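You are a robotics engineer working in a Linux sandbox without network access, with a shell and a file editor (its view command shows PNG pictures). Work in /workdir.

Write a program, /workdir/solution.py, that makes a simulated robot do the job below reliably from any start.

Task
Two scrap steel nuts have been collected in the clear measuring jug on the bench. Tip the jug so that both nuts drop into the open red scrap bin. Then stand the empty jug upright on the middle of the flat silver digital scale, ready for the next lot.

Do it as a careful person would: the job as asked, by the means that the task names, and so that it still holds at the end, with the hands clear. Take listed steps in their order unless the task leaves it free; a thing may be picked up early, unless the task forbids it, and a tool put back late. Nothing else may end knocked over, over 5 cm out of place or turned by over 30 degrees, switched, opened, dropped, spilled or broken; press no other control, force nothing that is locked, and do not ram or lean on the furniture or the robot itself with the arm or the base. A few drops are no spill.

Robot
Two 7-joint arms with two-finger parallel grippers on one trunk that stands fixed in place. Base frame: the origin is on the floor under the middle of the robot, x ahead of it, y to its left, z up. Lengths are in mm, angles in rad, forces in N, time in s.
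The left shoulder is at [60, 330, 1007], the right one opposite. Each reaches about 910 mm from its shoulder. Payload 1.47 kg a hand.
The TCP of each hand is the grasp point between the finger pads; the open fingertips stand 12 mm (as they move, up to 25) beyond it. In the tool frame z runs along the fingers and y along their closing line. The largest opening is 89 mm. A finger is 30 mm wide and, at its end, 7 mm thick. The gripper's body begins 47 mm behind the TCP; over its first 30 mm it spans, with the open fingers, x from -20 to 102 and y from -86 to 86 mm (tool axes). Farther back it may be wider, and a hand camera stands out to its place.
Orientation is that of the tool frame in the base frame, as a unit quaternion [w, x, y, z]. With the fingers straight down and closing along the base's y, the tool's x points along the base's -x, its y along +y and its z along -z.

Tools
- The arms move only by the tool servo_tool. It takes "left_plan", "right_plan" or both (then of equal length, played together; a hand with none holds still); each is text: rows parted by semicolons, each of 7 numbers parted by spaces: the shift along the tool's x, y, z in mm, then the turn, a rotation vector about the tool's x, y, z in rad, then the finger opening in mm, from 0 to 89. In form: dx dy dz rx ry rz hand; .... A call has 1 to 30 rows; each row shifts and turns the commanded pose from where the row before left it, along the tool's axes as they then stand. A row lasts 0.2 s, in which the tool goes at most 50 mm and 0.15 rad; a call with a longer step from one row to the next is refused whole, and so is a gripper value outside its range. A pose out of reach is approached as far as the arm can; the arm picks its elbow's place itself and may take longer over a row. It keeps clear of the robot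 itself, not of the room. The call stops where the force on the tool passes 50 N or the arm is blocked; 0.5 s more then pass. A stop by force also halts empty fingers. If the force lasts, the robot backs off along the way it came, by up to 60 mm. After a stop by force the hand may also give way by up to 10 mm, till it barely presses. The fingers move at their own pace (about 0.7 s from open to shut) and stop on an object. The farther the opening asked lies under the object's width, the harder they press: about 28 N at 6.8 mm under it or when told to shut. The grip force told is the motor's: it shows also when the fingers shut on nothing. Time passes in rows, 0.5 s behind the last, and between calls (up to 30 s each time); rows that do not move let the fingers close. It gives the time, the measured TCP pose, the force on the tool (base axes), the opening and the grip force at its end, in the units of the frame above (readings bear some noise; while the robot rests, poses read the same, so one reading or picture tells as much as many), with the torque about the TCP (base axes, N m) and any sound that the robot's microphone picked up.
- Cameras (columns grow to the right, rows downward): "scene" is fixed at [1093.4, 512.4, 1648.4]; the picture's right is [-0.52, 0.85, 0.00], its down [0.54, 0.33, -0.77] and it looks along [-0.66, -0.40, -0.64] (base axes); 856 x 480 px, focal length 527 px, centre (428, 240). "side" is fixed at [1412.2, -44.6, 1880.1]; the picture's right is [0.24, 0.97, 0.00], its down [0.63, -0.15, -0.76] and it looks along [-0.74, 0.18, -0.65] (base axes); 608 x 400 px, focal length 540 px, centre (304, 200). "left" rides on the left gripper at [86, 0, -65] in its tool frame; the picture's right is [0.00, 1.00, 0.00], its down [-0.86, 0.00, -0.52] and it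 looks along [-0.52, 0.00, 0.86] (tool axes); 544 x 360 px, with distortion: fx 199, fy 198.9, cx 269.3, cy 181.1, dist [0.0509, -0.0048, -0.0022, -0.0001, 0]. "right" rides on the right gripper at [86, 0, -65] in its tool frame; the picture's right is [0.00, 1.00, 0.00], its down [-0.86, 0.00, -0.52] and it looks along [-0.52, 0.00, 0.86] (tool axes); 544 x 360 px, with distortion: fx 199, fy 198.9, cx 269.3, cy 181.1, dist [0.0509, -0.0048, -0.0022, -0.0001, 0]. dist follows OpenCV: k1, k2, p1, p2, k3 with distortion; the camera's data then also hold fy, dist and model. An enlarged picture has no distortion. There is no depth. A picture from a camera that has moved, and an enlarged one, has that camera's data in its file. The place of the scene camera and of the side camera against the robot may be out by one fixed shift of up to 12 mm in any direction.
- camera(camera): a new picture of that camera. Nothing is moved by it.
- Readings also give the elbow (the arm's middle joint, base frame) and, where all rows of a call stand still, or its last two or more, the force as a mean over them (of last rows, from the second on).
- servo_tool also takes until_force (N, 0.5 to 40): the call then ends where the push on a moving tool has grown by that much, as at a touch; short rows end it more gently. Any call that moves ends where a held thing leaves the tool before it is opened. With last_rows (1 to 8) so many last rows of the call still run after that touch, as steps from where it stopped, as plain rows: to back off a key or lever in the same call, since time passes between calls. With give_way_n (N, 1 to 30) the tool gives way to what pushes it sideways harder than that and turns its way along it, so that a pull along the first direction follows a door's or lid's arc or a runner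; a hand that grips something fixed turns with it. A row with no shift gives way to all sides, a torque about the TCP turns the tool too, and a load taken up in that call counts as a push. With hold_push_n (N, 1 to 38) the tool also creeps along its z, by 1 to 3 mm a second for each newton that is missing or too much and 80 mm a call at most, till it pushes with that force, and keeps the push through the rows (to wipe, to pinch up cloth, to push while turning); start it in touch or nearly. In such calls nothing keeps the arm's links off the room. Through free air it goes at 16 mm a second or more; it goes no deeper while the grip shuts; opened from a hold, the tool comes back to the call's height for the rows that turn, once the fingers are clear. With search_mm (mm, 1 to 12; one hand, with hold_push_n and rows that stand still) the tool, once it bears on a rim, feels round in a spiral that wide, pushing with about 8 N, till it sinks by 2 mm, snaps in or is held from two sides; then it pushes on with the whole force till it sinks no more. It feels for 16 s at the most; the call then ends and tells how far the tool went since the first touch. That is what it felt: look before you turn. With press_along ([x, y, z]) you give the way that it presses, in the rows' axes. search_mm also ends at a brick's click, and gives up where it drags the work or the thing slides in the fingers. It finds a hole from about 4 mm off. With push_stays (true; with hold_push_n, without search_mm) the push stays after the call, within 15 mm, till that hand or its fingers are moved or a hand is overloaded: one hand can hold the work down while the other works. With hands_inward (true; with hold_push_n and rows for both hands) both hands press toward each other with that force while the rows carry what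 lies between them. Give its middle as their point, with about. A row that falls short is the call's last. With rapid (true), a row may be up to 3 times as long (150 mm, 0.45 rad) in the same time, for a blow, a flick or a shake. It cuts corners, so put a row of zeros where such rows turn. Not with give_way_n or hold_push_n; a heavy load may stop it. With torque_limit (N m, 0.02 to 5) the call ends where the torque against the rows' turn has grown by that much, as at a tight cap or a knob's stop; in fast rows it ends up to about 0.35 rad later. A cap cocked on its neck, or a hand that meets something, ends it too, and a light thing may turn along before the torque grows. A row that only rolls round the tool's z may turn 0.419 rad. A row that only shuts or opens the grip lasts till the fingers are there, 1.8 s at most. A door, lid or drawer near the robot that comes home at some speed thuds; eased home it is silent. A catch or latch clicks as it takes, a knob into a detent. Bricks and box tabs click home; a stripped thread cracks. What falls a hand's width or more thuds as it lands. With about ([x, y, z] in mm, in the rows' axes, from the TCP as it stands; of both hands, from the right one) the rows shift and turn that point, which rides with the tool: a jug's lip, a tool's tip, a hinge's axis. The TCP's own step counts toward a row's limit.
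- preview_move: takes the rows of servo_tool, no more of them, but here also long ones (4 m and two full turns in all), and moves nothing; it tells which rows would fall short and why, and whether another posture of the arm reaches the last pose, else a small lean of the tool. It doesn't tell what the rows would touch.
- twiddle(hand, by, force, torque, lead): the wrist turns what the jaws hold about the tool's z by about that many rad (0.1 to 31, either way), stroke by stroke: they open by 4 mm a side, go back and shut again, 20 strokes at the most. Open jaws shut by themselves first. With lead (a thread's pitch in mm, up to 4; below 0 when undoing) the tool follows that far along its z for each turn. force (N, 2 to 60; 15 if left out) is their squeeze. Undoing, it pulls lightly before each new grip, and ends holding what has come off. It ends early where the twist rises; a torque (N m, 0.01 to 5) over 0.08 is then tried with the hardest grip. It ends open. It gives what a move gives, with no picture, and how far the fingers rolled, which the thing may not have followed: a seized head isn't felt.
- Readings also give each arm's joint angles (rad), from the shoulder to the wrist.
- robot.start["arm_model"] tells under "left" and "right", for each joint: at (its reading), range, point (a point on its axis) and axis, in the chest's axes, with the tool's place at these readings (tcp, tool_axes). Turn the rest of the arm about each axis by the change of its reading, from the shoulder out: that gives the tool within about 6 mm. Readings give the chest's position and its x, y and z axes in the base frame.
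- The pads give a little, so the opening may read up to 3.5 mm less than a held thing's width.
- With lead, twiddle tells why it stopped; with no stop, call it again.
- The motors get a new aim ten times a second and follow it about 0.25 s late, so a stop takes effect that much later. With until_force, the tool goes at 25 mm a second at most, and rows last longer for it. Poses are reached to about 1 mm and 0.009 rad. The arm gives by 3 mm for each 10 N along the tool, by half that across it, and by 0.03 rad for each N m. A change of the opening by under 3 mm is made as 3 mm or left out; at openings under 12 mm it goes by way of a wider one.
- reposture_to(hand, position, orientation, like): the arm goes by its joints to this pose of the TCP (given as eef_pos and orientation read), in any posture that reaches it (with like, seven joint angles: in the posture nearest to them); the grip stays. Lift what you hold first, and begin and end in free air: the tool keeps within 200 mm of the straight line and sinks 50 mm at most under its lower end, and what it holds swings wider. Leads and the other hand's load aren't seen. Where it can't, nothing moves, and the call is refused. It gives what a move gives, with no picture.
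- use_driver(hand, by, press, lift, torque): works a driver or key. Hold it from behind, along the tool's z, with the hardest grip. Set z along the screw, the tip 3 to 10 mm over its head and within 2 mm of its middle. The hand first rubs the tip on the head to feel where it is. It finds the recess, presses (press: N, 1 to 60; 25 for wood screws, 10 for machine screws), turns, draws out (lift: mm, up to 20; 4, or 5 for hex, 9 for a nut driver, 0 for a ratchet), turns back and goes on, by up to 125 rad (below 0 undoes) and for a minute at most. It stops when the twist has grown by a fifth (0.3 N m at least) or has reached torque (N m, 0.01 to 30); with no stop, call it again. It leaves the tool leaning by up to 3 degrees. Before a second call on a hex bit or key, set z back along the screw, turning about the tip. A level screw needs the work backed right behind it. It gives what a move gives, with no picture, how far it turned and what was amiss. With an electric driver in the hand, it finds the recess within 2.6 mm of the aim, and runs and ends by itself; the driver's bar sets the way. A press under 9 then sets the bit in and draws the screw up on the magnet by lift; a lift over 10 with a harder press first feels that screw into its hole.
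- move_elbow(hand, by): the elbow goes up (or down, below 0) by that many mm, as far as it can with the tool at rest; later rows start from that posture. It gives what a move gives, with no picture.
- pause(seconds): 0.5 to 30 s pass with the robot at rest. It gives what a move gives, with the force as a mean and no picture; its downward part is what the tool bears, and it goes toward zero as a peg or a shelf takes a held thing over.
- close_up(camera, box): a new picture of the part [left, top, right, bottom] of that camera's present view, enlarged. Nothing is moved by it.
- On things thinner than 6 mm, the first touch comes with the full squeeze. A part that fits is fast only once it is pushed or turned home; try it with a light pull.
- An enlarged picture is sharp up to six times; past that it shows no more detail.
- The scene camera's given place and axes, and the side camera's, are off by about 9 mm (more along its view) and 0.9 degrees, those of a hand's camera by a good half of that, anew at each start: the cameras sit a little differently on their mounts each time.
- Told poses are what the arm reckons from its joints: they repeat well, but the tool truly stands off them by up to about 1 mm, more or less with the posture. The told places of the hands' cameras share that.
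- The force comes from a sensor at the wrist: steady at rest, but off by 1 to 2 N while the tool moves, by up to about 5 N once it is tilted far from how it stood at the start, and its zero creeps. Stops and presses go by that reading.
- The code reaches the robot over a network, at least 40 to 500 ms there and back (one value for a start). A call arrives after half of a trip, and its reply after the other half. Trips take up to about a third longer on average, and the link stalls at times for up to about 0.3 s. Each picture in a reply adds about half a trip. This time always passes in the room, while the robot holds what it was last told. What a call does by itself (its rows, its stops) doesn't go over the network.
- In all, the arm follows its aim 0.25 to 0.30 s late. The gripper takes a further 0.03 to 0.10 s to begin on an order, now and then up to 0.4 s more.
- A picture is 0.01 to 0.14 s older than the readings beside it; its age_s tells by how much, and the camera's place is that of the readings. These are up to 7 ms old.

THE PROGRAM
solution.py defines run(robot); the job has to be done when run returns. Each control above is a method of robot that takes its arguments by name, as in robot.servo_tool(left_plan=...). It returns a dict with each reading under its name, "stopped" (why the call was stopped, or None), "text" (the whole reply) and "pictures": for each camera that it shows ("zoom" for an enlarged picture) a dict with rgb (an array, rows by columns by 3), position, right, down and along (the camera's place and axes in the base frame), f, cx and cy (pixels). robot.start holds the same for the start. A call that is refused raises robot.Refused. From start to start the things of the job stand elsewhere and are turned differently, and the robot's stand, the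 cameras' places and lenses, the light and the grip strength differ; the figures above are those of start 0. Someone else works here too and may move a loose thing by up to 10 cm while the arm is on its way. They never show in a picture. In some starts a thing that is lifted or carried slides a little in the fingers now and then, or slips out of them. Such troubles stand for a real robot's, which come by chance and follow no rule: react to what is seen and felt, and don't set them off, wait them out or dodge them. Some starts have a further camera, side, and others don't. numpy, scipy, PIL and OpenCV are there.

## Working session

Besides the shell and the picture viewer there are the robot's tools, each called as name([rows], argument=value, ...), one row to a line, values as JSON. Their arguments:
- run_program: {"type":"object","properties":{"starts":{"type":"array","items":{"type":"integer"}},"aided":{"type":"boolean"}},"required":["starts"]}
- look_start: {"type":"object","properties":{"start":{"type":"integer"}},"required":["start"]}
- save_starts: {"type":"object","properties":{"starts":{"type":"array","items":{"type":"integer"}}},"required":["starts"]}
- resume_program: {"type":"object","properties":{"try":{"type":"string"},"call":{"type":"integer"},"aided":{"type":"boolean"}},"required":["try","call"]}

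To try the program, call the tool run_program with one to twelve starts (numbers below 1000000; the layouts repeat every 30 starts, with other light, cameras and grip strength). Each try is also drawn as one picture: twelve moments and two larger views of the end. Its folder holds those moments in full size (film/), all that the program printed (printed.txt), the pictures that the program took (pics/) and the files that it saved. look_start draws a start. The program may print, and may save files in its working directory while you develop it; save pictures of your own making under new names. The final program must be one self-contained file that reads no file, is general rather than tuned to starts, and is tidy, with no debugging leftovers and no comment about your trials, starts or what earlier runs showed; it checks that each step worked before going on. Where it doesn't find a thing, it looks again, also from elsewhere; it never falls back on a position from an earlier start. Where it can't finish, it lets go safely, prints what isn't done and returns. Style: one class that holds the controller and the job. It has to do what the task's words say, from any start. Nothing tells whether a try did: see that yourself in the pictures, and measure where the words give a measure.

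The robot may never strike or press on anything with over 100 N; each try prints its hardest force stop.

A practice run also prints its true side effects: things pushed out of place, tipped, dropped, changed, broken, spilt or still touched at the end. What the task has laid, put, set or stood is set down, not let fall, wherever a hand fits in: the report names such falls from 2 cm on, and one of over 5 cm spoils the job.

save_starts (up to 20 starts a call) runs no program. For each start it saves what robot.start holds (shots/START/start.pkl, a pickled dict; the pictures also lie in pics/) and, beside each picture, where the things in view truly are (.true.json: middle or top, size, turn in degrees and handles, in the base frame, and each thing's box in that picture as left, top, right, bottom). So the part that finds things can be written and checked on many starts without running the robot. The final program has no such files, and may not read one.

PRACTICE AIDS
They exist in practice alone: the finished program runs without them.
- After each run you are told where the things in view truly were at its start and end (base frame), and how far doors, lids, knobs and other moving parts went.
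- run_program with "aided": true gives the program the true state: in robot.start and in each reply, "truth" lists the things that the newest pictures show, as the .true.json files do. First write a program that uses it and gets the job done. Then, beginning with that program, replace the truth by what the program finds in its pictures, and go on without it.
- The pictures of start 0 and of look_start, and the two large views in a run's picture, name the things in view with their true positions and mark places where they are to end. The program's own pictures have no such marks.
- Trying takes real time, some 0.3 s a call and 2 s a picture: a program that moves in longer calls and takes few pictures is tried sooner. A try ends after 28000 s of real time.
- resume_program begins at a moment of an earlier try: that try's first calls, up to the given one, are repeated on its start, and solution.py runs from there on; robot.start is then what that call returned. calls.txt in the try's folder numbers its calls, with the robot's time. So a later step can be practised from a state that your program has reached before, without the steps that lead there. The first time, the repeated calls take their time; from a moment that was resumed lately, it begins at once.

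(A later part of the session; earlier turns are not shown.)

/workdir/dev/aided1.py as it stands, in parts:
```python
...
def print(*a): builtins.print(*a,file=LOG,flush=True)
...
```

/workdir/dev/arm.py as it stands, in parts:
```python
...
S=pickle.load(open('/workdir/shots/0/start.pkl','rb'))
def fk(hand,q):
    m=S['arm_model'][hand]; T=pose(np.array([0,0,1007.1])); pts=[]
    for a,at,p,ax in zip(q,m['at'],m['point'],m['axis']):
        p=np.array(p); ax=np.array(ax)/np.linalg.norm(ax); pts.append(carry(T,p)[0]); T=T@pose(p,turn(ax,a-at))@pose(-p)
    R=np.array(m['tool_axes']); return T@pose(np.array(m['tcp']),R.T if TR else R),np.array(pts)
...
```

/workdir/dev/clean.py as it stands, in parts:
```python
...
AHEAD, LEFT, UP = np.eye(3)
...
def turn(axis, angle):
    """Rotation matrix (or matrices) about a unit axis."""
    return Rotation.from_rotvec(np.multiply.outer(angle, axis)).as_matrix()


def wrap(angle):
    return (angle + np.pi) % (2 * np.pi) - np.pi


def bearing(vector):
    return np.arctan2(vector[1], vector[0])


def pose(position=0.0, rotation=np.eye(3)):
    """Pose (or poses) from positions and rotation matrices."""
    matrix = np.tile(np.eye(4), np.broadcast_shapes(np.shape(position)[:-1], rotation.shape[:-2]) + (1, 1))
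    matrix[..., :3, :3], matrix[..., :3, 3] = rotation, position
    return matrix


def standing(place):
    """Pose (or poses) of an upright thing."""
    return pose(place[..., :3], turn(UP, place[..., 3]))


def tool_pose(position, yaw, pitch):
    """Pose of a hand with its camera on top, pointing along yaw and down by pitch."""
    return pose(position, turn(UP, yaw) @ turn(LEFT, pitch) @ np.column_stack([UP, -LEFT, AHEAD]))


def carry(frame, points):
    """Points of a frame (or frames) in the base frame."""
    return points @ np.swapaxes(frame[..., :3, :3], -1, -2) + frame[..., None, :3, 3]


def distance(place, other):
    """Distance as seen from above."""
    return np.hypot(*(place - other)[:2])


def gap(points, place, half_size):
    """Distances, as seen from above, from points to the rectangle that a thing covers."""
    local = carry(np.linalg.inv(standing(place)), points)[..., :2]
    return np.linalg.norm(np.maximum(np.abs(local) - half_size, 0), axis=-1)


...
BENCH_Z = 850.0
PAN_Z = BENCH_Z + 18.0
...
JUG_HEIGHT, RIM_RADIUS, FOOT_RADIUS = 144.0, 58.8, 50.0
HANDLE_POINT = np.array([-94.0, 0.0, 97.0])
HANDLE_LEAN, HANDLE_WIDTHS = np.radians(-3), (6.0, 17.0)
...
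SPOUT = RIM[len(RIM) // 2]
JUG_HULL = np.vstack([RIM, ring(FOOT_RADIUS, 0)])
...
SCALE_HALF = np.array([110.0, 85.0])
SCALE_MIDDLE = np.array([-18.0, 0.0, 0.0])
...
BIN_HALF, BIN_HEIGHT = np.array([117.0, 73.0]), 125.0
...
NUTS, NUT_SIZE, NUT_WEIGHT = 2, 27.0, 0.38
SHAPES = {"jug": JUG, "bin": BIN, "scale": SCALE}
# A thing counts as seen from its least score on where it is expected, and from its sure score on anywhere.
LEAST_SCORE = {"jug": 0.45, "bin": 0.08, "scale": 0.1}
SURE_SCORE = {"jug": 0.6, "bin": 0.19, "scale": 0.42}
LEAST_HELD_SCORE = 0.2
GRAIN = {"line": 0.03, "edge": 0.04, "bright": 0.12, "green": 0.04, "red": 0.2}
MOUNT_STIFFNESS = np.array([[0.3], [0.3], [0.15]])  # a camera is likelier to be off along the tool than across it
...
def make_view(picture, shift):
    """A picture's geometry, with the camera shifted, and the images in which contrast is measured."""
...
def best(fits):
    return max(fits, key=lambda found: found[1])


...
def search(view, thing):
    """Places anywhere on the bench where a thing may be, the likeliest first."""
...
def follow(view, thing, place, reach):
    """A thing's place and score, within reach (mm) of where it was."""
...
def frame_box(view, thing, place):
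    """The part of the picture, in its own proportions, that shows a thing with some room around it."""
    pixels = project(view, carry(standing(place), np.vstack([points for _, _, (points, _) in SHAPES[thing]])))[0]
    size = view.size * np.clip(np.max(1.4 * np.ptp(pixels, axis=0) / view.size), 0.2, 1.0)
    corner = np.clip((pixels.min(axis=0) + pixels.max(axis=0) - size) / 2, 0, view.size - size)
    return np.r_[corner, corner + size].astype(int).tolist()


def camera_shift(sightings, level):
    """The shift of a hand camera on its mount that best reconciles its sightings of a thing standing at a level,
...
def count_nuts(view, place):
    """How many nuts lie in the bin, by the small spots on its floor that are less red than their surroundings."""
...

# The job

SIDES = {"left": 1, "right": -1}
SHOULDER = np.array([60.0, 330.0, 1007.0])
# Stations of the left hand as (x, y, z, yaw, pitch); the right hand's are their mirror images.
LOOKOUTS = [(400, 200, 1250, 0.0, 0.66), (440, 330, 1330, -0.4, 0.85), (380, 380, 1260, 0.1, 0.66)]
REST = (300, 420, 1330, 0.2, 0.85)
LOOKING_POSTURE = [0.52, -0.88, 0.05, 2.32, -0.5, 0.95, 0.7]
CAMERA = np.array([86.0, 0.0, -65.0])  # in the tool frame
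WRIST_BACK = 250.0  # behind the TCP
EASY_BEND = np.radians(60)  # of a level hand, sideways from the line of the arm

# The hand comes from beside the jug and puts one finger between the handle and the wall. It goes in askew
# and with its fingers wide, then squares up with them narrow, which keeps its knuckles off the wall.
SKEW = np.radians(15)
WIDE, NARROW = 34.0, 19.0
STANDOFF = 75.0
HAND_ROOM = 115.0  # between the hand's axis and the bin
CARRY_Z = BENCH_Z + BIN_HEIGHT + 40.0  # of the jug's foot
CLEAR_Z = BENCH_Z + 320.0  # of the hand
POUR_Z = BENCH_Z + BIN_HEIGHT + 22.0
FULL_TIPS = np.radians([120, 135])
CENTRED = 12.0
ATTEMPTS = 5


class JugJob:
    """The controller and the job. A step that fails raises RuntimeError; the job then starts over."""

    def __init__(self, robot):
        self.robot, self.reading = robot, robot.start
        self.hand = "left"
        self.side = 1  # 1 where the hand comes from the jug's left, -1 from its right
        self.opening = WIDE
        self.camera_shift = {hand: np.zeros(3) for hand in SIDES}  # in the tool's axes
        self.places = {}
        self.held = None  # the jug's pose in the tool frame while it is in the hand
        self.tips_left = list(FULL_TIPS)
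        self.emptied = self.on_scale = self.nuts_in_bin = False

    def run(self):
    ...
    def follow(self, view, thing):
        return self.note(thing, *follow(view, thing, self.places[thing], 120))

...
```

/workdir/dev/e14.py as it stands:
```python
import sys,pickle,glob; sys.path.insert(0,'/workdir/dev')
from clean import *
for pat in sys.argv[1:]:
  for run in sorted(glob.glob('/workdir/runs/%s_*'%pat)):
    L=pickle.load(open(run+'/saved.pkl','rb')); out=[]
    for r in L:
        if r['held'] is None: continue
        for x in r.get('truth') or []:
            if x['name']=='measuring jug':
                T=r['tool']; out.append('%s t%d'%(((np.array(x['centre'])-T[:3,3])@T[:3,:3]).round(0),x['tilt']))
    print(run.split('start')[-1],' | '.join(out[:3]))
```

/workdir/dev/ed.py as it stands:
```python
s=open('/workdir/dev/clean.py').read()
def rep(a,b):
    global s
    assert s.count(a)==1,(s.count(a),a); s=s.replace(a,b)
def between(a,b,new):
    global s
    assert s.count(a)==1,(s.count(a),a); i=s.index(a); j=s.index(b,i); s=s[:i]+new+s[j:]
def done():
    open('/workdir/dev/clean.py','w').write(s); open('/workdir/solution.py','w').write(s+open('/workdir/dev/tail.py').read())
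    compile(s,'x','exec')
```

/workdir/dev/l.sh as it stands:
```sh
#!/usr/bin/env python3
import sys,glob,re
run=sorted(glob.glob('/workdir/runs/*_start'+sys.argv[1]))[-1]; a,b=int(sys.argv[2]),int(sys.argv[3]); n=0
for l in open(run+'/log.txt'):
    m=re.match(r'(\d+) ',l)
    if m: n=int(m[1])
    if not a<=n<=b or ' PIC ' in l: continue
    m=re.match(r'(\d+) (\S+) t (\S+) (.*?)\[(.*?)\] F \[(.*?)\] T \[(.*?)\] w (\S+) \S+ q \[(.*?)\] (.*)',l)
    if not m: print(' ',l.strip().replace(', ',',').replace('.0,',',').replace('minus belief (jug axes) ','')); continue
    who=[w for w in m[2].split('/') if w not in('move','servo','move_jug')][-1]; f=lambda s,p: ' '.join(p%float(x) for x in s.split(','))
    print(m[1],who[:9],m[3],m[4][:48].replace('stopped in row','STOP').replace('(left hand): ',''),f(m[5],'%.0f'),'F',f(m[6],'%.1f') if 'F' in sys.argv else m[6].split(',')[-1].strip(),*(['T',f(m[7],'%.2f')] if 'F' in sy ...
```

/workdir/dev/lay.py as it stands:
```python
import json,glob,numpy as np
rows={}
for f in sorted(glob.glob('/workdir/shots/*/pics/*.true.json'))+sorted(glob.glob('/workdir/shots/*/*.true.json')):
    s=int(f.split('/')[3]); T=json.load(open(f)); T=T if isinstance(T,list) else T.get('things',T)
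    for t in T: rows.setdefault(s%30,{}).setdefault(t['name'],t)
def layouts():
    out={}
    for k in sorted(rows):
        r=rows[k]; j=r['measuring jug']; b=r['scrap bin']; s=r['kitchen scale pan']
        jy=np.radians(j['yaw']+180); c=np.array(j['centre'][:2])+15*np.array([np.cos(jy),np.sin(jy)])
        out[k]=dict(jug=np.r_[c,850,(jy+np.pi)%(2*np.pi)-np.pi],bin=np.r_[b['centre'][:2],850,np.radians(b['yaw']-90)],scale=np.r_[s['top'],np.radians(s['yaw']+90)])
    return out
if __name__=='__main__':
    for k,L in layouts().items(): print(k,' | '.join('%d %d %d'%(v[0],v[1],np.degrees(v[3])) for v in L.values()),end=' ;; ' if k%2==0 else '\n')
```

```bash
cd /workdir/dev && cp clean.py clean_hook1.py && python3 - <<'E'
exec(open('/workdir/dev/ed.py').read())
i=s.index('# The job\n')
s=s[:i]+'''# The job

SIDES = {"left": 1, "right": -1}
SHOULDER = np.array([60.0, 330.0, 1007.0])
WRIST = np.array([0.0, 76.0, -246.0])  # of the left arm with its elbow out, in the tool frame
WRIST_REACH = (300.0, 630.0)
# Stations of the left hand as (x, y, z, yaw, pitch); the right hand's are their mirror images.
LOOKOUTS = [(400, 200, 1250, 0.0, 0.66), (440, 330, 1330, -0.4, 0.85), (380, 380, 1260, 0.1, 0.66)]
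WATCH = (320, 420, 1330, -0.6, 0.5)
# Joint angles that choose a posture; those of a level hand are for a shoulder that faces straight ahead.
LOOKING = np.array([0.52, -0.88, 0.05, 2.32, -0.5, 0.95, 0.7])
ELBOW_UP = np.array([0.0, 0.3, 0.0, 1.8, 1.6, 1.8, -2.2])  # for a hand bent well inward
ELBOW_OUT = np.array([-0.8, 1.3, 1.35, 1.7, 0.0, -0.8, -1.3])  # for a hand in line with the arm

# The hand comes from beside the jug and puts one finger between the handle and the wall. It goes in askew
# and with its fingers wide, then squares up with them narrow, which keeps its knuckles off the wall.
SKEW = np.radians(15)
OPEN, WIDE, NARROW = 89.0, 34.0, 19.0
STANDOFF = 75.0
HAND_ROOM = 115.0  # between the hand's axis and the bin
CARRY_Z = BENCH_Z + BIN_HEIGHT + 40.0  # of the jug's foot
POUR_Z = BENCH_Z + BIN_HEIGHT + 22.0
CLEAR_Z = BENCH_Z + 330.0  # of the hand, where the arm may change its posture
FULL_TIPS = np.radians([120, 135])
CENTRED = 12.0
ATTEMPTS = 4


class JugJob:
    """The controller and the job. A step that fails raises RuntimeError; the job then starts over."""

    def __init__(self, robot):
        self.robot, self.reading = robot, robot.start
        self.hand, self.free_hand = SIDES
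        self.side = 1  # 1 where the hand comes from the jug's left, -1 from its right
        self.opening = OPEN
        self.camera_shift = {hand: np.zeros(3) for hand in SIDES}  # in the tool's axes
        self.scale_seen_with = np.eye(3)  # the tool's rotation when the scale was measured
        self.places = {}
        self.held = None  # the jug's pose in the tool frame while it is in the hand
        self.tips_left = list(FULL_TIPS)
        self.emptied = self.on_scale = self.nuts_in_bin = False

    def run(self):
        for _ in range(ATTEMPTS):
            try:
                self.survey()
                if not (self.emptied and self.on_scale):
                    self.take_jug()
                    if not self.emptied:
                        self.empty_jug()
                    self.stand_jug_on_scale()
                self.check_jug_on_scale()
                self.check_nuts_in_bin()
                break
            except (RuntimeError, self.robot.Refused) as trouble:
                print(f"Trouble: {trouble}")
                if not self.let_go():
                    break
        print("Both nuts lie in the bin." if self.nuts_in_bin else "Not done: the nuts were not both seen in the bin.")
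        print("The jug stands on the scale." if self.on_scale else "Not done: the jug is not centred on the scale.")

    # Moving

    def read(self, name, hand=None):
        return self.reading[f"{hand or self.hand}_{name}"]

    def tool(self, hand=None):
        w, x, y, z = self.read("orientation", hand)
        return pose(np.array(self.read("eef_pos", hand)), Rotation.from_quat([x, y, z, w]).as_matrix())

    def shoulder(self, hand=None):
        return SHOULDER * [1, SIDES[hand or self.hand], 1]

    def heading(self, place, hand=None):
        """The direction from the hand's shoulder to a place."""
        return bearing(place[:3] - self.shoulder(hand))

    def bend(self, tool, hand=None):
        """How far a level hand points to the right of the line of its arm."""
        return wrap(self.heading(tool[:3, 3], hand) - bearing(tool[:3, 2]))

    def reposture(self, goal, posture, hand=None):
        orientation = np.roll(Rotation.from_matrix(goal[:3, :3]).as_quat(), 1)
        self.reading = self.robot.reposture_to(hand=hand or self.hand, position=goal[:3, 3].tolist(),
                                               orientation=orientation.tolist(), like=posture.tolist())
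        self.check_grip()

    def go_to_station(self, hand, station):
        x, y, z, yaw, pitch = station
        self.reposture(tool_pose([x, SIDES[hand] * y, z], SIDES[hand] * yaw, pitch), LOOKING, hand)

    def go_above(self, goal):
        """Brings the level hand high above a pose, in a posture that keeps the wrist off the bench and its limits."""
        inward = SIDES[self.hand] * self.bend(goal)
        posture = ELBOW_UP.copy() if abs(inward) > np.radians(35) else ELBOW_OUT.copy()
        if inward < -np.radians(35):
            posture[[4, 6]] *= -1
        posture[0] -= SIDES[self.hand] * self.heading(goal[:3, 3])
        self.rise(CLEAR_Z)
        self.reposture(pose((CLEAR_Z - goal[2, 3]) * UP) @ goal, posture)

    def rows(self, poses, step, swing):
        """Rows for servo_tool that lead through the poses."""
        rows, start = [], self.tool()
        for goal in poses:
            change = np.linalg.inv(start) @ goal
            spin = Rotation.from_matrix(change[:3, :3]).as_rotvec()
            count = int(max(np.linalg.norm(change[:3, 3]) / step, np.linalg.norm(spin) / swing)) + 1
            for i in range(count):
                shift = Rotation.from_rotvec(-spin * i / count).apply(change[:3, 3] / count)
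                rows.append(" ".join(f"{value:.4f}" for value in (*shift, *spin / count, self.opening)))
            start = goal
        return rows

    def servo(self, rows, **options):
        """Plays the rows and tells why they were stopped, if they were."""
        for first in range(0, len(rows), 30):
            plan = {f"{self.hand}_plan": ";".join(rows[first:first + 30])}
            self.reading = self.robot.servo_tool(**plan, **options)
            self.check_grip()
            if self.reading["stopped"]:
                return self.reading["stopped"]
        return None

    def check_grip(self):
        if self.held is not None and self.read("width") < HANDLE_WIDTHS[0]:
            self.held = None
            raise RuntimeError("the jug slipped out of the fingers")

    def move(self, *poses, step=32.0, swing=0.1):
        """Moves through the poses and checks that the hand got to the last."""
        stopped = self.servo(self.rows(poses, step, swing))
        if stopped:
            raise RuntimeError(f"the arm was {stopped}")
        miss = np.linalg.inv(self.tool()) @ poses[-1]
        if np.linalg.norm(miss[:3, 3]) > 15 or Rotation.from_matrix(miss[:3, :3]).magnitude() > 0.12:
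            raise RuntimeError("the arm could not reach its goal")

    def holding(self, jug):
        """The hand's pose that gives the held jug a pose."""
        return jug @ np.linalg.inv(self.held)

    def set_fingers(self, opening):
        self.opening = opening
        self.servo([f"0 0 0 0 0 0 {opening}"])

    def rise(self, z, step=32.0):
        if self.tool()[2, 3] < z - 25:
            self.move(pose((z - self.tool()[2, 3]) * UP) @ self.tool(), step=step)

    def back_away(self):
        """Opens the fingers, draws them out of the handle and rises above the jug."""
        self.held = None
        self.set_fingers(NARROW)
        self.move(self.tool() @ pose([0, 0, -STANDOFF]), step=10)
        self.rise(CLEAR_Z)

    def set_down(self, place):
        """Lowers the jug from above a place until the hand feels it stand there, and lets go of it."""
        goal = self.holding(standing(place))
        touched = self.servo(self.rows([pose(-20 * UP) @ goal], 4.5, 0.1), until_force=4)
        if not touched or np.linalg.norm((self.tool() - goal)[:3, 3]) > 22:
            raise RuntimeError("the jug did not come to stand")
        self.places["jug"] = place
        self.back_away()

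    def let_go(self):
        """Gets the hand empty and clear of all things after a failed step; tells whether it is."""
        for attempt in range(3):
            try:
                if self.held is not None:
                    place = self.place_on_scale() if attempt % 2 else self.places["jug"]
                    self.go_above(self.holding(standing(place)))
                    self.set_down(place)
                elif self.tool()[2, 3] < BENCH_Z + 190:
                    self.back_away()
                self.rise(CLEAR_Z)
                return True
            except (RuntimeError, self.robot.Refused) as trouble:
                print(f"Trouble while letting go: {trouble}")
        return False

    def weigh(self):
        """The load on the hand, in N."""
        self.reading = self.robot.pause(seconds=1.0)
        return -self.read("wrist_force")[2]

    # Looking

    def look(self, hand=None, box=None):
        hand = hand or self.hand
        reply = self.robot.close_up(camera=hand, box=box) if box else self.robot.camera(camera=hand)
        shift = self.tool(hand)[:3, :3] @ self.camera_shift[hand]
        return make_view(reply["pictures"]["zoom" if box else hand], shift)

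    def look_closer(self, view, thing, guesses, hand=None):
        """Place and score of a thing in an enlarged part of the view, from guesses that lie close together."""
        zoom = self.look(hand, frame_box(view, thing, guesses[0]))
        return best(follow(zoom, thing, guess, 24) for guess in guesses)

    def find_again(self, view, thing, hand=None):
        """Place and score of a thing, which may have been moved a little."""
        return self.look_closer(view, thing, [follow(view, thing, self.places[thing], 128)[0]], hand)

    def overlook(self, thing, back):
        """The view from above a thing, with the hand so far back from it."""
        facing = np.r_[self.places[thing][:3], self.heading(self.places[thing])]
        self.reposture(standing(facing) @ tool_pose([-back, 0, 320], 0.0, np.radians(45)), LOOKING)
        if self.opening != OPEN:
            self.set_fingers(OPEN)
        return self.look()

    def measure(self, view, thing):
        """Notes where a thing stands and returns its place as it was seen."""
        place, score = self.find_again(view, thing)
        if score < LEAST_SCORE[thing]:
            raise RuntimeError(f"the {thing} is not to be seen where it was")
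        self.places[thing] = place
        if thing == "jug":
            sight_line = place[:3] + JUG_HEIGHT * UP - view.origin
            self.places[thing] = place + np.r_[sight_line * (self.level_under(place) - place[2]) / sight_line[2], 0]
        return place

    def level_under(self, place):
        """The height of what a jug at that place stands on."""
        middle = carry(standing(self.places["scale"]), SCALE_MIDDLE)[0]
        on_scale = gap(place[None, :3], np.r_[middle, self.places["scale"][3]], SCALE_HALF)[0] == 0
        return PAN_Z if on_scale else BENCH_Z

    def sighting(self, place):
        """A place just seen, as it appears without the camera's shift, and the tool's rotation."""
        rotation = self.tool()[:3, :3]
        return place[:3] - rotation @ self.camera_shift[self.hand], rotation

    def was_moved(self, thing):
        """Looks with the free hand whether a thing has been moved, and notes where to."""
        view = self.look(self.free_hand)
        place, score = self.find_again(view, thing, self.free_hand)
        moved = distance(place, self.places[thing]) > 25 and score > SURE_SCORE[thing]
        if moved:
            self.places[thing] = place
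        return moved

    # The steps

    def survey(self):
        """Finds the three things, from one lookout after another, and chooses the hand for the job."""
        self.places = {}
        for lookout in LOOKOUTS:
            for hand in sorted(SIDES, key=lambda hand: SIDES[hand] * self.tool(hand)[1, 3]):
                try:
                    self.go_to_station(hand, lookout)
                except self.robot.Refused:
                    continue
                self.search_with(hand)
            if len(self.places) == len(SHAPES):
                break
        else:
            raise RuntimeError("could not find the " + " or the ".join(SHAPES.keys() - self.places.keys()))
        self.hand, self.side = min(((hand, side) for hand in SIDES for side in (1, -1)), key=self.awkwardness)
        self.free_hand, = SIDES.keys() - {self.hand}
        self.go_to_station(self.free_hand, WATCH)
        self.measure(self.overlook("scale", 145), "scale")
        self.scale_seen_with = self.tool()[:3, :3]

    def search_with(self, hand):
        """Looks for the things not yet found, and takes a closer look at the likeliest places of each."""
        view = self.look(hand)
        for thing in [thing for thing in SHAPES if thing not in self.places]:
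            guesses = search(view, thing)
            for guess in guesses[:3]:
                alike = [other for other in guesses if distance(other, guess) < 50]
                place, score = self.look_closer(view, thing, alike, hand)
                if score > SURE_SCORE[thing]:
                    self.places[thing] = place
                    break

    def grip(self, side, skew=0.0):
        """The pose in which the fingers lie round the handle."""
        handle = standing(self.places["jug"]) @ pose(HANDLE_POINT, turn(LEFT, HANDLE_LEAN))
        return handle @ tool_pose(0.0, -side * (np.pi / 2 - skew), 0.0)

    def strain(self, tool, hand=None):
        """A cost that grows as a level hand in that pose nears the bin or the ends of its arm's reach."""
        hand_line = carry(tool, np.outer(np.linspace(-300, -50, 11), UP))
        crowding = HAND_ROOM - gap(hand_line, self.places["bin"], BIN_HALF).min()
        reach = distance(carry(tool, WRIST * [1, SIDES[hand or self.hand], 1])[0], self.shoulder(hand))
        return 0.05 * max(crowding, 0) + 0.1 * max(WRIST_REACH[0] - reach, reach - WRIST_REACH[1], 0)

    def awkwardness(self, choice):
        """The cost of taking the jug with a hand from a side; a hand is most at ease on its own side."""
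        hand, side = choice
        grip = self.grip(side, SKEW)
        farthest = max(distance(place[:3], self.shoulder(hand)) for place in self.places.values())
        return (abs(side * self.bend(grip, hand) - np.radians(60)) + self.strain(grip, hand)
                + 0.003 * farthest + 0.02 * max(farthest - 850, 0) + (side != SIDES[hand]))

    def before_handle(self, back, height=0.0):
        return pose(height * UP) @ self.grip(self.side, SKEW) @ pose([0, 0, -back])

    def approach_handle(self):
        """Brings the fingers before the handle, looking on the way; tells whether the jug stayed where it was.

        Seeing the jug from above and from the side also shows how the camera sits on its mount."""
        sightings = [self.sighting(self.measure(self.overlook("jug", 145), "jug"))]
        level = self.places["jug"][2]
        self.go_above(self.before_handle(STANDOFF))
        self.opening = WIDE
        for height in (110, 0):
            self.move(self.before_handle(STANDOFF, height))
            place, score = follow(self.look(), "jug", self.places["jug"], 120)
            sightings.append(self.sighting(place))
            shift, mismatch = camera_shift(sightings, level)
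            if score < LEAST_SCORE["jug"] or mismatch > 10:
                self.rise(CLEAR_Z)
                return False
            change, self.camera_shift[self.hand] = shift - self.camera_shift[self.hand], shift
            self.places["jug"] = np.r_[place[:2] + self.tool()[:2, :3] @ change, level, place[3]]
            self.places["scale"][:2] += self.scale_seen_with[:2] @ change
        return True

    def take_jug(self):
        self.on_scale = False
        if not any(self.approach_handle() for _ in range(3)):
            raise RuntimeError("the jug did not stay where it was seen")
        self.move(self.before_handle(48), self.before_handle(8), step=12)
        self.set_fingers(NARROW)
        self.move(self.grip(self.side), swing=0.06)
        self.set_fingers(0)
        if not HANDLE_WIDTHS[0] < self.read("width") < HANDLE_WIDTHS[1]:
            raise RuntimeError("the fingers did not shut on the handle")
        self.held = np.linalg.inv(self.grip(self.side)) @ standing(self.places["jug"])
        self.rise(CARRY_Z + HANDLE_POINT[2], step=14)

    def tipped(self, angle):
        """The hand's pose with the jug tipped by the angle, its spout over the bin and all of it above the walls."""
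        bin_place = self.places["bin"]
        swivel, tip = turn(UP, self.heading(bin_place) + self.side * np.radians(58)), turn(LEFT, angle)
        position = carry(standing(bin_place), -15 * AHEAD)[0] - swivel @ (25 * AHEAD + tip @ SPOUT)
        position[2] = np.interp(angle, [0, np.pi / 2], [CARRY_Z, POUR_Z]) - (JUG_HULL @ tip[2]).min()
        return self.holding(pose(position, swivel @ tip))

    def tip(self, start, end, swing=0.1):
        self.move(*map(self.tipped, np.linspace(start, end, int(abs(end - start) / 0.19) + 2)), swing=swing)

    def empty_jug(self):
        """Tips the jug over the bin, and once more and further if it has not got lighter."""
        self.was_moved("bin")
        for _ in range(3):
            self.move(self.tipped(0.0))
            if not self.was_moved("bin"):
                break
        full = self.weigh()
        while self.tips_left:
            self.tip(0.0, np.pi / 2)
            self.tip(np.pi / 2, self.tips_left[0], swing=0.04)
            self.tip(self.tips_left.pop(0), 0.0)
            if full - self.weigh() > NUTS * NUT_WEIGHT / 2:
                break
        self.emptied = True

    def place_on_scale(self):
        """The jug's place on the middle of the scale, turned so that the hand is at ease and clear of the bin."""
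        scale = self.places["scale"]
        easiest = self.heading(scale) + self.side * np.radians(80)

        def cost(yaw):
            return abs(yaw - easiest) + self.strain(self.holding(standing(np.r_[scale[:3], yaw])))

        return np.r_[scale[:3], min(easiest + np.linspace(-0.8, 0.8, 65), key=cost)]

    def stand_jug_on_scale(self):
        for _ in range(3):
            self.go_above(self.holding(standing(self.place_on_scale())))
            if not self.was_moved("scale"):
                break
        else:
            raise RuntimeError("the scale did not stay where it was seen")
        self.set_down(self.place_on_scale())

    def check_jug_on_scale(self):
        view = self.overlook("jug", 145)
        self.measure(view, "scale")
        self.measure(view, "jug")
        off = distance(self.places["jug"], self.places["scale"])
        self.on_scale = off <= CENTRED
        if not self.on_scale:
            raise RuntimeError(f"the jug stands {off:.0f} mm off the middle of the scale")

    def check_nuts_in_bin(self):
        """Counts the nuts from straight above the bin; if one is missing, the jug is to be tipped further."""
        view = self.overlook("bin", 45)
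        self.measure(view, "bin")
        self.nuts_in_bin = count_nuts(view, self.places["bin"]) >= NUTS
        if not self.nuts_in_bin and self.tips_left:
            self.emptied = False
            raise RuntimeError("the nuts are not both in the bin")


def run(robot):
    JugJob(robot).run()
'''
rep("LEAST_HELD_SCORE = 0.2\n","")
rep('''LEAST_SCORE = {"jug": 0.45, "bin": 0.08, "scale": 0.1}''','''LEAST_SCORE = {"jug": 0.45, "bin": 0.12, "scale": 0.3}''')
done()
E
python3 e16.py
cat > e18.py <<'E'
from arm import *
from lay import layouts
class R: start=S
for k,L in layouts().items():
    j=JugJob(R); j.places=dict(L); j.hand,j.side=min(((h,s) for h in SIDES for s in(1,-1)),key=j.awkwardness)
    j.held=np.linalg.inv(j.grip(j.side))@standing(L['jug']); P=j.place_on_scale(); G=j.holding(standing(P))
    g=gap(carry(G,np.outer(np.linspace(-290,-50,13),UP)),L['bin'],BIN_HALF).min()
    like=ELBOW_OUT.copy(); like[0]-=SIDES[j.hand]*j.heading(G[:3,3])
    lim=np.array(S['arm_model'][j.hand]['range'])
    def sol(G,like):
        def f(q):
            T,p=fk(j.hand,q); E=np.linalg.inv(G)@T
            return np.r_[E[:3,3],300*Rotation.from_matrix(E[:3,:3]).as_rotvec(),1*(q-like)]
        r=least_squares(f,like,bounds=lim.T); return r.x,np.linalg.norm(r.fun[:6])
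    q1,e1=sol(pose((CLEAR_Z-G[2,3])*UP)@G,like); q,e=sol(G,q1); p=fk(j.hand,q)[1]
    fore=np.linspace(p[3],p[4],12); gf=gap(fore,L['bin'],BIN_HALF).min()
    print(k,'bend %d gap %d fore %d'%(np.degrees(j.bend(G)),g,gf),'e %d %d'%(e1,e),q.round(1),'wrist',p[4].round().astype(int),'ez %d'%p[3][2])
E
python3 e18.py
```

```text
0 l+1 2.5 l-1 3.9 | 1 l+1 2.6 l-1 9.2 | 2 l+1 2.4 r-1 5.1
3 l+1 2.5 l-1 7.5 | 4 l+1 2.5 l-1 5.8 | 5 l+1 2.5 r-1 4.1
6 r-1 2.5 r+1 3.6 | 7 l+1 2.5 l-1 7.3 | 8 l+1 2.5 l-1 6.6
9 l+1 2.4 r-1 8.6 | 10 l+1 2.5 l-1 4.5 | 11 l+1 2.4 r-1 7.2
12 l+1 2.4 r-1 6.4 | 13 l+1 2.4 l-1 9.1 | 14 l+1 2.6 r-1 8.6
15 l+1 2.6 l-1 5.8 | 16 l+1 2.6 r-1 3.2 | 17 l+1 3.2 r-1 9.1
18 l+1 2.4 l-1 3.9 | 19 l+1 2.6 l-1 7.1 | 20 l+1 2.4 r-1 5.6
21 l+1 2.6 l-1 7.3 | 22 l+1 2.4 l-1 6.5 | 23 l+1 2.5 l-1 3.2
24 l+1 2.7 r-1 9.8 | 25 l+1 2.4 r-1 9.1 | 26 l+1 2.4 r-1 4.6
27 l+1 2.5 l-1 5.2 | 28 l+1 2.5 l-1 8.8 | 29 l+1 2.5 l-1 3.5
0 bend 2 gap 157 fore 256 e 0 0 [-0.3  1.4  1.3  2.1 -0.1 -1.1 -1.3] wrist [362  27 938] ez 1045
1 bend 0 gap 115 fore 174 e 0 0 [-0.1  1.4  1.3  1.7 -0.1 -1.  -1.2] wrist [413 -34 935] ez 1039
2 bend 3 gap 161 fore 238 e 0 0 [ 0.2  1.4  1.2  1.5 -0.2 -0.8 -1.2] wrist [ 377 -112  933] ez 1027
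3 bend 2 gap 177 fore 206 e 0 0 [-0.3  1.4  1.3  2.1 -0.1 -1.1 -1.3] wrist [362  33 939] ez 1045
4 bend 2 gap 145 fore 223 e 0 0 [-0.3  1.4  1.3  2.1 -0.1 -1.1 -1.3] wrist [362  25 938] ez 1045
5 bend 3 gap 149 fore 219 e 0 0 [ 0.3  1.5  1.2  1.4 -0.2 -0.8 -1.2] wrist [ 381 -135  931] ez 1022
6 bend -43 gap 116 fore 287 e 0 0 [-0.9  1.7  1.5  1.9 -0.1  0.1 -1.6] wrist [ 529 -287  963] ez 971
7 bend 1 gap 137 fore 183 e 0 0 [-0.4  1.4  1.3  2.2 -0.1 -1.2 -1.3] wrist [361  54 940] ez 1044
8 bend 2 gap 141 fore 202 e 0 0 [-0.2  1.4  1.3  2.  -0.1 -1.1 -1.2] wrist [364   7 937] ez 1044
9 bend -1 gap 119 fore 143 e 0 0 [ 0.1  1.4  1.2  1.7 -0.1 -1.  -1.2] wrist [365 -75 935] ez 1040
10 bend 1 gap 181 fore 238 e 0 0 [-0.3  1.4  1.3  2.1 -0.1 -1.2 -1.3] wrist [361  42 939] ez 1044
11 bend 2 gap 137 fore 178 e 0 0 [-0.   1.4  1.3  1.8 -0.1 -1.  -1.2] wrist [370 -49 935] ez 1039
12 bend 0 gap 116 fore 179 e 0 0 [ 0.3  1.4  1.2  1.4 -0.1 -0.8 -1.2] wrist [ 374 -135  934] ez 1026
13 bend -7 gap 114 fore 133 e 0 0 [ 0.   1.4  1.2  1.8 -0.  -1.2 -1.2] wrist [361 -64 936] ez 1047
14 bend 1 gap 115 fore 202 e 0 0 [ 0.2  1.4  1.2  1.5 -0.1 -0.8 -1.2] wrist [419 -94 933] ez 1026
15 bend 2 gap 157 fore 240 e 0 0 [-0.3  1.4  1.3  2.  -0.1 -1.1 -1.2] wrist [411  43 937] ez 1044
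16 bend 3 gap 204 fore 276 e 0 0 [ 0.2  1.5  1.2  1.4 -0.2 -0.8 -1.2] wrist [422 -98 932] ez 1023
17 bend 0 gap 95 fore 119 e 0 0 [ 0.7  1.4  0.5  0.8 -0.  -0.6 -0.5] wrist [ 486 -129  895] ez 1012
18 bend 2 gap 189 fore 274 e 0 0 [-0.1  1.4  1.3  1.9 -0.1 -1.  -1.2] wrist [366 -19 936] ez 1043
19 bend -4 gap 117 fore 210 e 0 0 [ 0.1  1.4  1.2  1.6 -0.  -1.  -1.2] wrist [412 -77 936] ez 1034
20 bend 1 gap 116 fore 211 e 0 0 [ 0.2  1.4  1.2  1.5 -0.1 -0.8 -1.2] wrist [ 376 -123  933] ez 1027
21 bend 2 gap 181 fore 209 e 0 0 [-0.3  1.4  1.3  1.9 -0.1 -1.  -1.2] wrist [412  25 936] ez 1043
22 bend 2 gap 168 fore 208 e 0 0 [-0.2  1.4  1.3  2.  -0.1 -1.1 -1.2] wrist [365  -7 937] ez 1044
23 bend 2 gap 199 fore 271 e 0 0 [-0.3  1.4  1.3  2.1 -0.1 -1.1 -1.3] wrist [362  23 938] ez 1045
24 bend -7 gap 113 fore 150 e 0 0 [ 0.7  1.3  0.2  0.9  0.3 -0.7 -0.5] wrist [ 471 -128  897] ez 1040
25 bend -1 gap 120 fore 138 e 0 0 [ 0.1  1.4  1.2  1.7 -0.1 -1.  -1.2] wrist [365 -72 936] ez 1041
26 bend 3 gap 119 fore 233 e 0 0 [ 0.2  1.4  1.2  1.5 -0.2 -0.8 -1.2] wrist [ 378 -116  933] ez 1026
27 bend 2 gap 175 fore 245 e 0 0 [-0.2  1.4  1.3  2.1 -0.1 -1.1 -1.3] wrist [363  17 938] ez 1045
28 bend 1 gap 120 fore 139 e 0 0 [-0.4  1.4  1.3  2.2 -0.1 -1.2 -1.3] wrist [361  52 940] ez 1044
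29 bend 2 gap 183 fore 273 e 0 0 [-0.1  1.4  1.3  1.9 -0.1 -1.  -1.2] wrist [367 -22 936] ez 1043
```

run_program(starts=[125,126,118,17,24], aided=true)

```text
start 125: the program ran to its end; ended at 299 s after 141 calls; force stops 0; side effects: none; picture: runs/021_start125/film.png
truly, at the start (base frame, mm): measuring jug middle [635.0, 173.0, 922.0], turned 180.0 degrees; scrap bin middle [722.0, -13.0, 912.0], turned 74.0 degrees; M16 nut middle [630.0, 173.0, 860.0], turned -90.0 degrees; M16 nut middle [670.0, 173.0, 860.0], turned -90.0 degrees; kitchen scale pan top [658.0, -237.0, 868.0], turned -90.0 degrees; kitchen scale tare button middle [554.0, -292.0, 869.0], slid to -0.0 (shut 0.0, open 2.0)
truly, at the end (base frame, mm): measuring jug middle [653.0, 133.0, 922.0], turned -179.0 degrees; scrap bin middle [719.0, -21.0, 912.0], turned 78.0 degrees; M16 nut middle [786.0, -64.0, 860.0], turned 53.0 degrees; M16 nut middle [697.0, -47.0, 860.0], turned -66.0 degrees; kitchen scale pan top [658.0, -237.0, 868.0], turned -90.0 degrees
truly, parts that move: kitchen scale tare button slides from 0 (shut) to 2 (open) mm: -0 at the start, -0 to -0 on the way, -0 at the end; left bench drawer slides from 0 (shut) to 400 (open) mm: 0 at the start, 0 to 0 on the way, 0 at the end
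Trouble: it found no way there; nothing moved
Trouble: it found no way there; nothing moved
Trouble: it found no way there; nothing moved
Trouble: it found no way there; nothing moved
Not done: the nuts were not both seen in the bin.
Not done: the jug is not centred on the scale.

start 126: the program ran to its end; ended at 92 s after 51 calls; force stops 0; side effects: none; picture: runs/021_start126/film.png
truly, at the start (base frame, mm): measuring jug middle [487.0, 129.0, 922.0], turned -135.0 degrees; scrap bin middle [704.0, 99.0, 912.0], turned -49.0 degrees; M16 nut middle [483.0, 125.0, 860.0], turned -45.0 degrees; M16 nut middle [511.0, 153.0, 860.0], turned -45.0 degrees; kitchen scale pan top [793.0, -145.0, 868.0], turned -45.0 degrees
truly, at the end (base frame, mm): measuring jug middle [787.0, -138.0, 940.0], turned 154.0 degrees; scrap bin middle [706.0, 100.0, 912.0], turned -48.0 degrees; M16 nut middle [756.0, 72.0, 866.0], turned 167.0 degrees; M16 nut middle [747.0, 94.0, 860.0], turned -54.0 degrees; kitchen scale pan top [793.0, -145.0, 868.0], turned -45.0 degrees; kitchen scale middle [780.0, -158.0, 859.0], turned -45.0 degrees; small bronze bush middle [928.0, -52.0, 871.0], turned -45.0 degrees; small bronze bush middle [964.0, -16.0, 871.0], turned -25.0 degrees
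truly, parts that move: kitchen scale tare button slides from 0 (shut) to 2 (open) mm: -0 at the start, -0 to -0 on the way, -0 at the end; left bench drawer slides from 0 (shut) to 400 (open) mm: 0 at the start, 0 to 0 on the way, 0 at the end
Both nuts lie in the bin.
The jug stands on the scale.

start 118: the program ran to its end; ended at 269 s after 147 calls; force stops 0; side effects: none; picture: runs/021_start118/film.png
truly, at the start (base frame, mm): measuring jug middle [635.0, 453.0, 922.0], turned 180.0 degrees; scrap bin middle [615.0, 260.0, 912.0], turned 88.0 degrees; M16 nut middle [630.0, 453.0, 860.0], turned -90.0 degrees; M16 nut middle [670.0, 453.0, 860.0], turned -90.0 degrees; kitchen scale pan top [658.0, 43.0, 868.0], turned -90.0 degrees; kitchen scale tare button middle [554.0, -12.0, 869.0], slid to -0.0 (shut 0.0, open 2.0)
truly, at the end (base frame, mm): measuring jug middle [659.0, 425.0, 922.0], turned -162.0 degrees; scrap bin middle [615.0, 262.0, 912.0], turned 89.0 degrees; M16 nut middle [545.0, 214.0, 866.0], turned -122.0 degrees; M16 nut middle [603.0, 286.0, 860.0], turned 154.0 degrees; kitchen scale pan top [658.0, 43.0, 868.0], turned -90.0 degrees
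truly, parts that move: kitchen scale tare button slides from 0 (shut) to 2 (open) mm: -0 at the start, -0 to -0 on the way, -0 at the end; left bench drawer slides from 0 (shut) to 400 (open) mm: 0 at the start, 0 to 0 on the way, 0 at the end
Trouble: it found no way there; nothing moved
Trouble: it found no way there; nothing moved
Trouble: it found no way there; nothing moved
Trouble: the fingers did not shut on the handle
Not done: the nuts were not both seen in the bin.
Not done: the jug is not centred on the scale.

start 17: the program ran to its end; ended at 262 s after 141 calls; force stops 0; side effects: none; picture: runs/021_start17/film.png
truly, at the start (base frame, mm): measuring jug middle [727.0, 200.0, 922.0], turned 180.0 degrees; scrap bin middle [685.0, 7.0, 912.0], turned -112.0 degrees; M16 nut middle [722.0, 200.0, 860.0], turned -90.0 degrees; M16 nut middle [762.0, 200.0, 860.0], turned -90.0 degrees; kitchen scale pan top [750.0, -210.0, 868.0], turned -90.0 degrees
truly, at the end (base frame, mm): measuring jug middle [744.0, 180.0, 922.0], turned -179.0 degrees; scrap bin middle [685.0, 7.0, 912.0], turned -112.0 degrees; M16 nut middle [776.0, 0.0, 866.0], turned -118.0 degrees; M16 nut middle [710.0, -14.0, 866.0], turned -93.0 degrees; kitchen scale pan top [750.0, -210.0, 868.0], turned -90.0 degrees
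truly, parts that move: kitchen scale tare button slides from 0 (shut) to 2 (open) mm: -0 at the start, -0 to -0 on the way, -0 at the end; left bench drawer slides from 0 (shut) to 400 (open) mm: 0 at the start, 0 to 0 on the way, 0 at the end
Trouble: it found no way there; nothing moved
Trouble: it found no way there; nothing moved
Trouble: it found no way there; nothing moved
Trouble: it found no way there; nothing moved
Not done: the nuts were not both seen in the bin.
Not done: the jug is not centred on the scale.

start 24: the program ran to its end; ended at 256 s after 141 calls; force stops 0; side effects: none; picture: runs/021_start24/film.png
truly, at the start (base frame, mm): measuring jug middle [724.0, 250.0, 922.0], turned 180.0 degrees; scrap bin middle [675.0, 76.0, 912.0], turned 104.0 degrees; M16 nut middle [719.0, 250.0, 860.0], turned -90.0 degrees; M16 nut middle [759.0, 250.0, 860.0], turned -90.0 degrees; kitchen scale pan top [747.0, -160.0, 868.0], turned -90.0 degrees
truly, at the end (base frame, mm): measuring jug middle [740.0, 242.0, 922.0], turned -175.0 degrees; scrap bin middle [675.0, 76.0, 912.0], turned 104.0 degrees; M16 nut middle [727.0, 92.0, 860.0], turned 147.0 degrees; M16 nut middle [686.0, 21.0, 860.0], turned -43.0 degrees; kitchen scale pan top [747.0, -160.0, 868.0], turned -90.0 degrees
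truly, parts that move: kitchen scale tare button slides from 0 (shut) to 2 (open) mm: -0 at the start, -0 to -0 on the way, -0 at the end; left bench drawer slides from 0 (shut) to 400 (open) mm: 0 at the start, 0 to 0 on the way, 0 at the end
Trouble: it found no way there; nothing moved
Trouble: it found no way there; nothing moved
Trouble: it found no way there; nothing moved
Trouble: it found no way there; nothing moved
Not done: the nuts were not both seen in the bin.
Not done: the jug is not centred on the scale.
```

```bash
cd /workdir/dev && ./l.sh 125 9 48 | cut -c1-150; echo; ./l.sh 126 28 52 | cut -c1-150; python3 e14.py 021
```

```text
9 reposture 19.9   554 -138 1188 F 0.2 w 88.8 q 0.7 0.2 0.1 1.6 -0.0 0.6 0.0 ez1287 
  = follow scale [659.5,-245.5,868.0] -0 sc 0.78
  = follow scale [660.5,-243.5,868.0] 0 sc 0.43
12 reposture 23.7   509 210 1177 F 0.0 w 88.8 q 0.7 -0.6 -0.3 2.3 -0.4 0.7 0.3 ez1274 
  = follow jug [657.8,166,840.0] -2 sc 0.73
  = follow jug [657.8,165.2,839.0] -1 sc 0.90
15 reposture 29.6   540 241 1180 F 0.0 w 88.8 q -0.1 -0.1 -0.3 2.1 1.5 1.7 -2.1 ez1302 
16 approach_ 31.3   540 240 1055 F 0.4 w 33.6 q -0.1 0.1 -0.3 2.2 1.5 1.7 -2.4 ez1290 
  = follow jug [647.6,157,851.0] 1 sc 0.62
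  = camera_shift [-0.6,-4,-15.2] mis 2.8
18 approach_ 33.9   532 243 947 F 0.2 w 33.6 q -0.1 0.4 -0.3 2.2 1.6 1.7 -2.7 ez1262 
  = follow jug [650.8,171,848.0] -2 sc 0.76
  = camera_shift [0.3,-3,-14.7] mis 4.0
20 take_jug 37.1   555 181 946 F 0.2 w 33.6 q -0.0 0.4 -0.2 2.2 1.6 1.6 -2.6 ez1256 
21 set_finge 38.4   554 181 946 F 0.3 w 18.8 q -0.0 0.4 -0.2 2.2 1.6 1.6 -2.6 ez1256 
22 take_jug 40.3   557 174 947 F 0.5 w 18.8 q -0.1 0.6 -0.2 1.9 1.4 1.8 -2.6 ez1230 
23 set_finge 41.6   556 174 947 F 0.4 w 9.6 q -0.1 0.6 -0.2 1.9 1.4 1.8 -2.5 ez1230 
24 rise 44.9   556 174 1113 F -2.1 w 9.6 q -0.1 0.2 -0.2 1.9 1.5 1.8 -2.2 ez1278 
  = truth [2.6,-3.1,1.1] yaw 2 tilt 1
  = follow bin [729.1,-5.9,850.0] -17 sc 0.31
  = truth [2.6,-3.1,1.1] yaw 2 tilt 1
  = follow bin [725.1,-8.9,850.0] -16 sc 0.25
27 empty_jug 49.7   548 -102 1111 F -2.1 w 9.6 q 0.4 0.1 0.2 2.1 2.5 0.7 -2.7 ez1294 
  = truth [3.2,-2.7,-1.7] yaw 2 tilt 1
  = follow bin [728.1,-5.9,850.0] -17 sc 0.25
  = truth [3.2,-2.7,-1.7] yaw 2 tilt 1
  = follow bin [724.1,-10.9,850.0] -16 sc 0.19
30 weigh 53.2   548 -102 1111 F -2.1 w 9.6 q 0.4 0.1 0.2 2.1 2.5 0.7 -2.7 ez1294 
31 tip 57.9   648 -43 1162 F -2.0 w 9.6 q 0.2 0.2 0.2 1.8 2.1 0.7 -0.8 ez1282 
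32 tip 62.0   724 3 1161 F -1.7 w 9.6 q 0.1 0.4 0.2 1.6 1.9 0.8 -0.1 ez1259 thud, thud
33 tip 67.8   547 -103 1112 F -1.7 w 9.6 q 0.4 0.1 0.3 2.0 2.5 0.7 -2.7 ez1295 
34 weigh 69.7   547 -104 1112 F -1.6 w 9.6 q 0.4 0.1 0.3 2.0 2.5 0.7 -2.7 ez1294 
35 rise 71.2   547 -104 1180 F -1.8 w 9.6 q 0.4 0.0 0.3 2.0 2.4 0.5 -2.5 ez1299 
  36 REFUSED stand_jug_on_scale/go_above/reposture reposture_to it found no way there; nothing moved
37 reposture 74.4   556 174 1180 F -1.6 w 9.6 q 0.0 0.2 -0.2 1.8 1.5 1.8 -2.1 ez1286 
38 set_down 81.3   557 173 1048 F -1.4 w 10.0 q -0.0 0.3 -0.2 1.9 1.5 1.8 -2.4 ez1264 
39 set_down 86.8 STOP 23 the force on the  558 172 955 F -1.3 w 9.6 q 0.0 0.6 -0.2 1.9 1.5 1.8 -2.5 ez1231 
40 set_finge 88.1   557 173 955 F 0.2 w 19.2 q 0.0 0.6 -0.2 1.9 1.5 1.8 -2.5 ez1231 
41 back_away 90.6   560 248 954 F 0.2 w 19.2 q -0.1 0.6 -0.3 1.8 1.4 1.9 -2.5 ez1218 
42 rise 93.0   561 248 1180 F -0.3 w 19.2 q -0.1 0.3 -0.3 1.7 1.5 2.0 -2.1 ez1276 
43 reposture 97.2   400 199 1250 F -0.1 w 19.2 q 0.5 -0.9 0.1 2.3 -0.5 0.9 0.7 ez1233 
  = follow jug [652.8,142.2,850.0] -5 sc 0.99
  = follow bin [721.4,-17.8,850.0] -17 sc 0.26
  = follow bin [721.2,-17.6,850.0] -17 sc 0.26
  = follow bin [721.9,-17.4,850.0] -16 sc 0.26
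  = follow bin [721.8,-17.2,850.0] -17 sc 0.26
  = follow bin [721.9,-18.2,850.0] 163 sc 0.24
  = follow bin [722.5,-17.9,850.0] 163 sc 0.24
  = follow bin [722,-18.4,850.0] 163 sc 0.24
  = follow bin [722.4,-17.8,850.0] 163 sc 0.24
  = follow scale [656.5,-243.5,868.0] 0 sc 0.79
  = follow scale [619.5,-243.5,868.0] 180 sc 0.67
  = follow scale [656.5,-244,868.0] 1 sc 0.79
48 reposture 105.1   400 -200 1250 F 0.1 w 88.8 q 0.5 -0.9 0.1 2.3 -0.5 0.9 0.7 ez1232 

  = truth [1.6,0.2,1.7] yaw 4 tilt 1
  = follow bin [691.6,98.9,850.0] -140 sc 0.25
  = truth [1.6,0.2,0.7] yaw 4 tilt 1
  = follow bin [691.6,98.9,850.0] -139 sc 0.24
30 weigh 45.2   535 193 1111 F -2.5 w 9.3 q 0.7 0.3 0.0 1.8 2.4 0.7 -2.6 ez1276 
31 tip 49.7   641 146 1162 F -2.6 w 9.3 q 0.5 0.4 0.0 1.6 2.1 0.7 -0.7 ez1259 
32 tip 53.5   723 110 1161 F -1.9 w 9.3 q 0.4 0.6 0.0 1.3 1.9 0.8 0.0 ez1222 thud, thud
33 tip 59.3   534 192 1112 F -2.2 w 9.3 q 0.8 0.2 0.0 1.8 2.4 0.7 -2.6 ez1278 
34 weigh 60.9   534 192 1113 F -1.7 w 9.3 q 0.8 0.2 0.0 1.8 2.4 0.7 -2.6 ez1278 
35 rise 62.2   534 192 1181 F -2.2 w 9.3 q 0.8 0.2 0.0 1.7 2.3 0.5 -2.4 ez1285 
36 reposture 63.6   713 -94 1180 F -1.4 w 9.3 q 0.5 0.3 -0.5 1.7 1.9 1.1 -2.1 ez1275 
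  = truth [2.5,-0.1,1.4] yaw 4 tilt 1
  = follow scale [779.7,-142.8,868.0] 44 sc 0.68
  = truth [2.5,-0.1,0.4] yaw 4 tilt 1
  = follow scale [777.7,-142.8,868.0] 45 sc 0.60
39 set_down 71.7   714 -95 1048 F -1.4 w 9.3 q 0.5 0.4 -0.4 1.8 2.1 1.2 -2.4 ez1250 
40 set_down 76.7 STOP 22 (right hand): the force on the 716 -95 964 F -0.2 w 9.3 q 0.4 0.6 -0.4 1.8 2.2 1.3 -2.5 ez1219 
41 set_finge 77.7   716 -95 964 F 0.0 w 18.2 q 0.4 0.6 -0.4 1.9 2.2 1.3 -2.5 ez1221 
42 back_away 79.9   676 -159 964 F -0.4 w 18.2 q 0.4 0.5 -0.5 2.0 2.1 1.4 -2.5 ez1241 
43 rise 82.7   676 -160 1179 F 0.2 w 18.2 q 0.4 0.1 -0.5 1.9 1.9 1.1 -2.1 ez1290 
44 reposture 86.1   653 -179 1188 F 0.1 w 18.2 q 0.8 -0.1 -0.5 1.8 -0.1 0.6 0.0 ez1302 
45 set_finge 87.5   654 -179 1188 F 0.2 w 89.0 q 0.8 -0.1 -0.5 1.8 -0.1 0.6 0.0 ez1302 
  = follow scale [791.7,-140.8,868.0] 46 sc 0.78
  = follow scale [792.7,-141.8,868.0] 45 sc 0.79
  = follow jug [797.7,-142.1,871.0] -25 sc 0.59
  = follow jug [798,-143.6,871.5] -26 sc 0.68
49 reposture 90.8   660 83 1169 F -0.2 w 89.0 q 0.6 0.3 0.0 1.4 -0.0 0.6 0.0 ez1265 
  = follow bin [702.6,101.9,850.0] -139 sc 0.29
  = follow bin [704.6,101.9,850.0] -138 sc 0.27
  = count_nuts 2
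  END {'jug': [799.57,-143.17,868,-0.46],'bin': [704.62,101.88,850,3.87],'scale': [792.71,-141.81,868,0.79]} shift [-3.6,0.4,13.7]
118 [ 151. -536.  776.] t0 | [ 150. -536.  776.] t0 | [  35. -369.  566.] t1
125 [  74. -306.  636.] t1 | [  74. -306.  636.] t1 | [   0. -125.  512.] t1
126 [-70. 144. 377.] t1 | [-70. 144. 377.] t1 | [-28.  51. 454.] t1
17 [ 118. -280.  717.] t1 | [ 118. -280.  717.] t1 | [  -1. -145.  503.] t1
24 [ 131. -325.  738.] t0 | [ 131. -325.  738.] t0 | [   4. -210.  512.] t0
```

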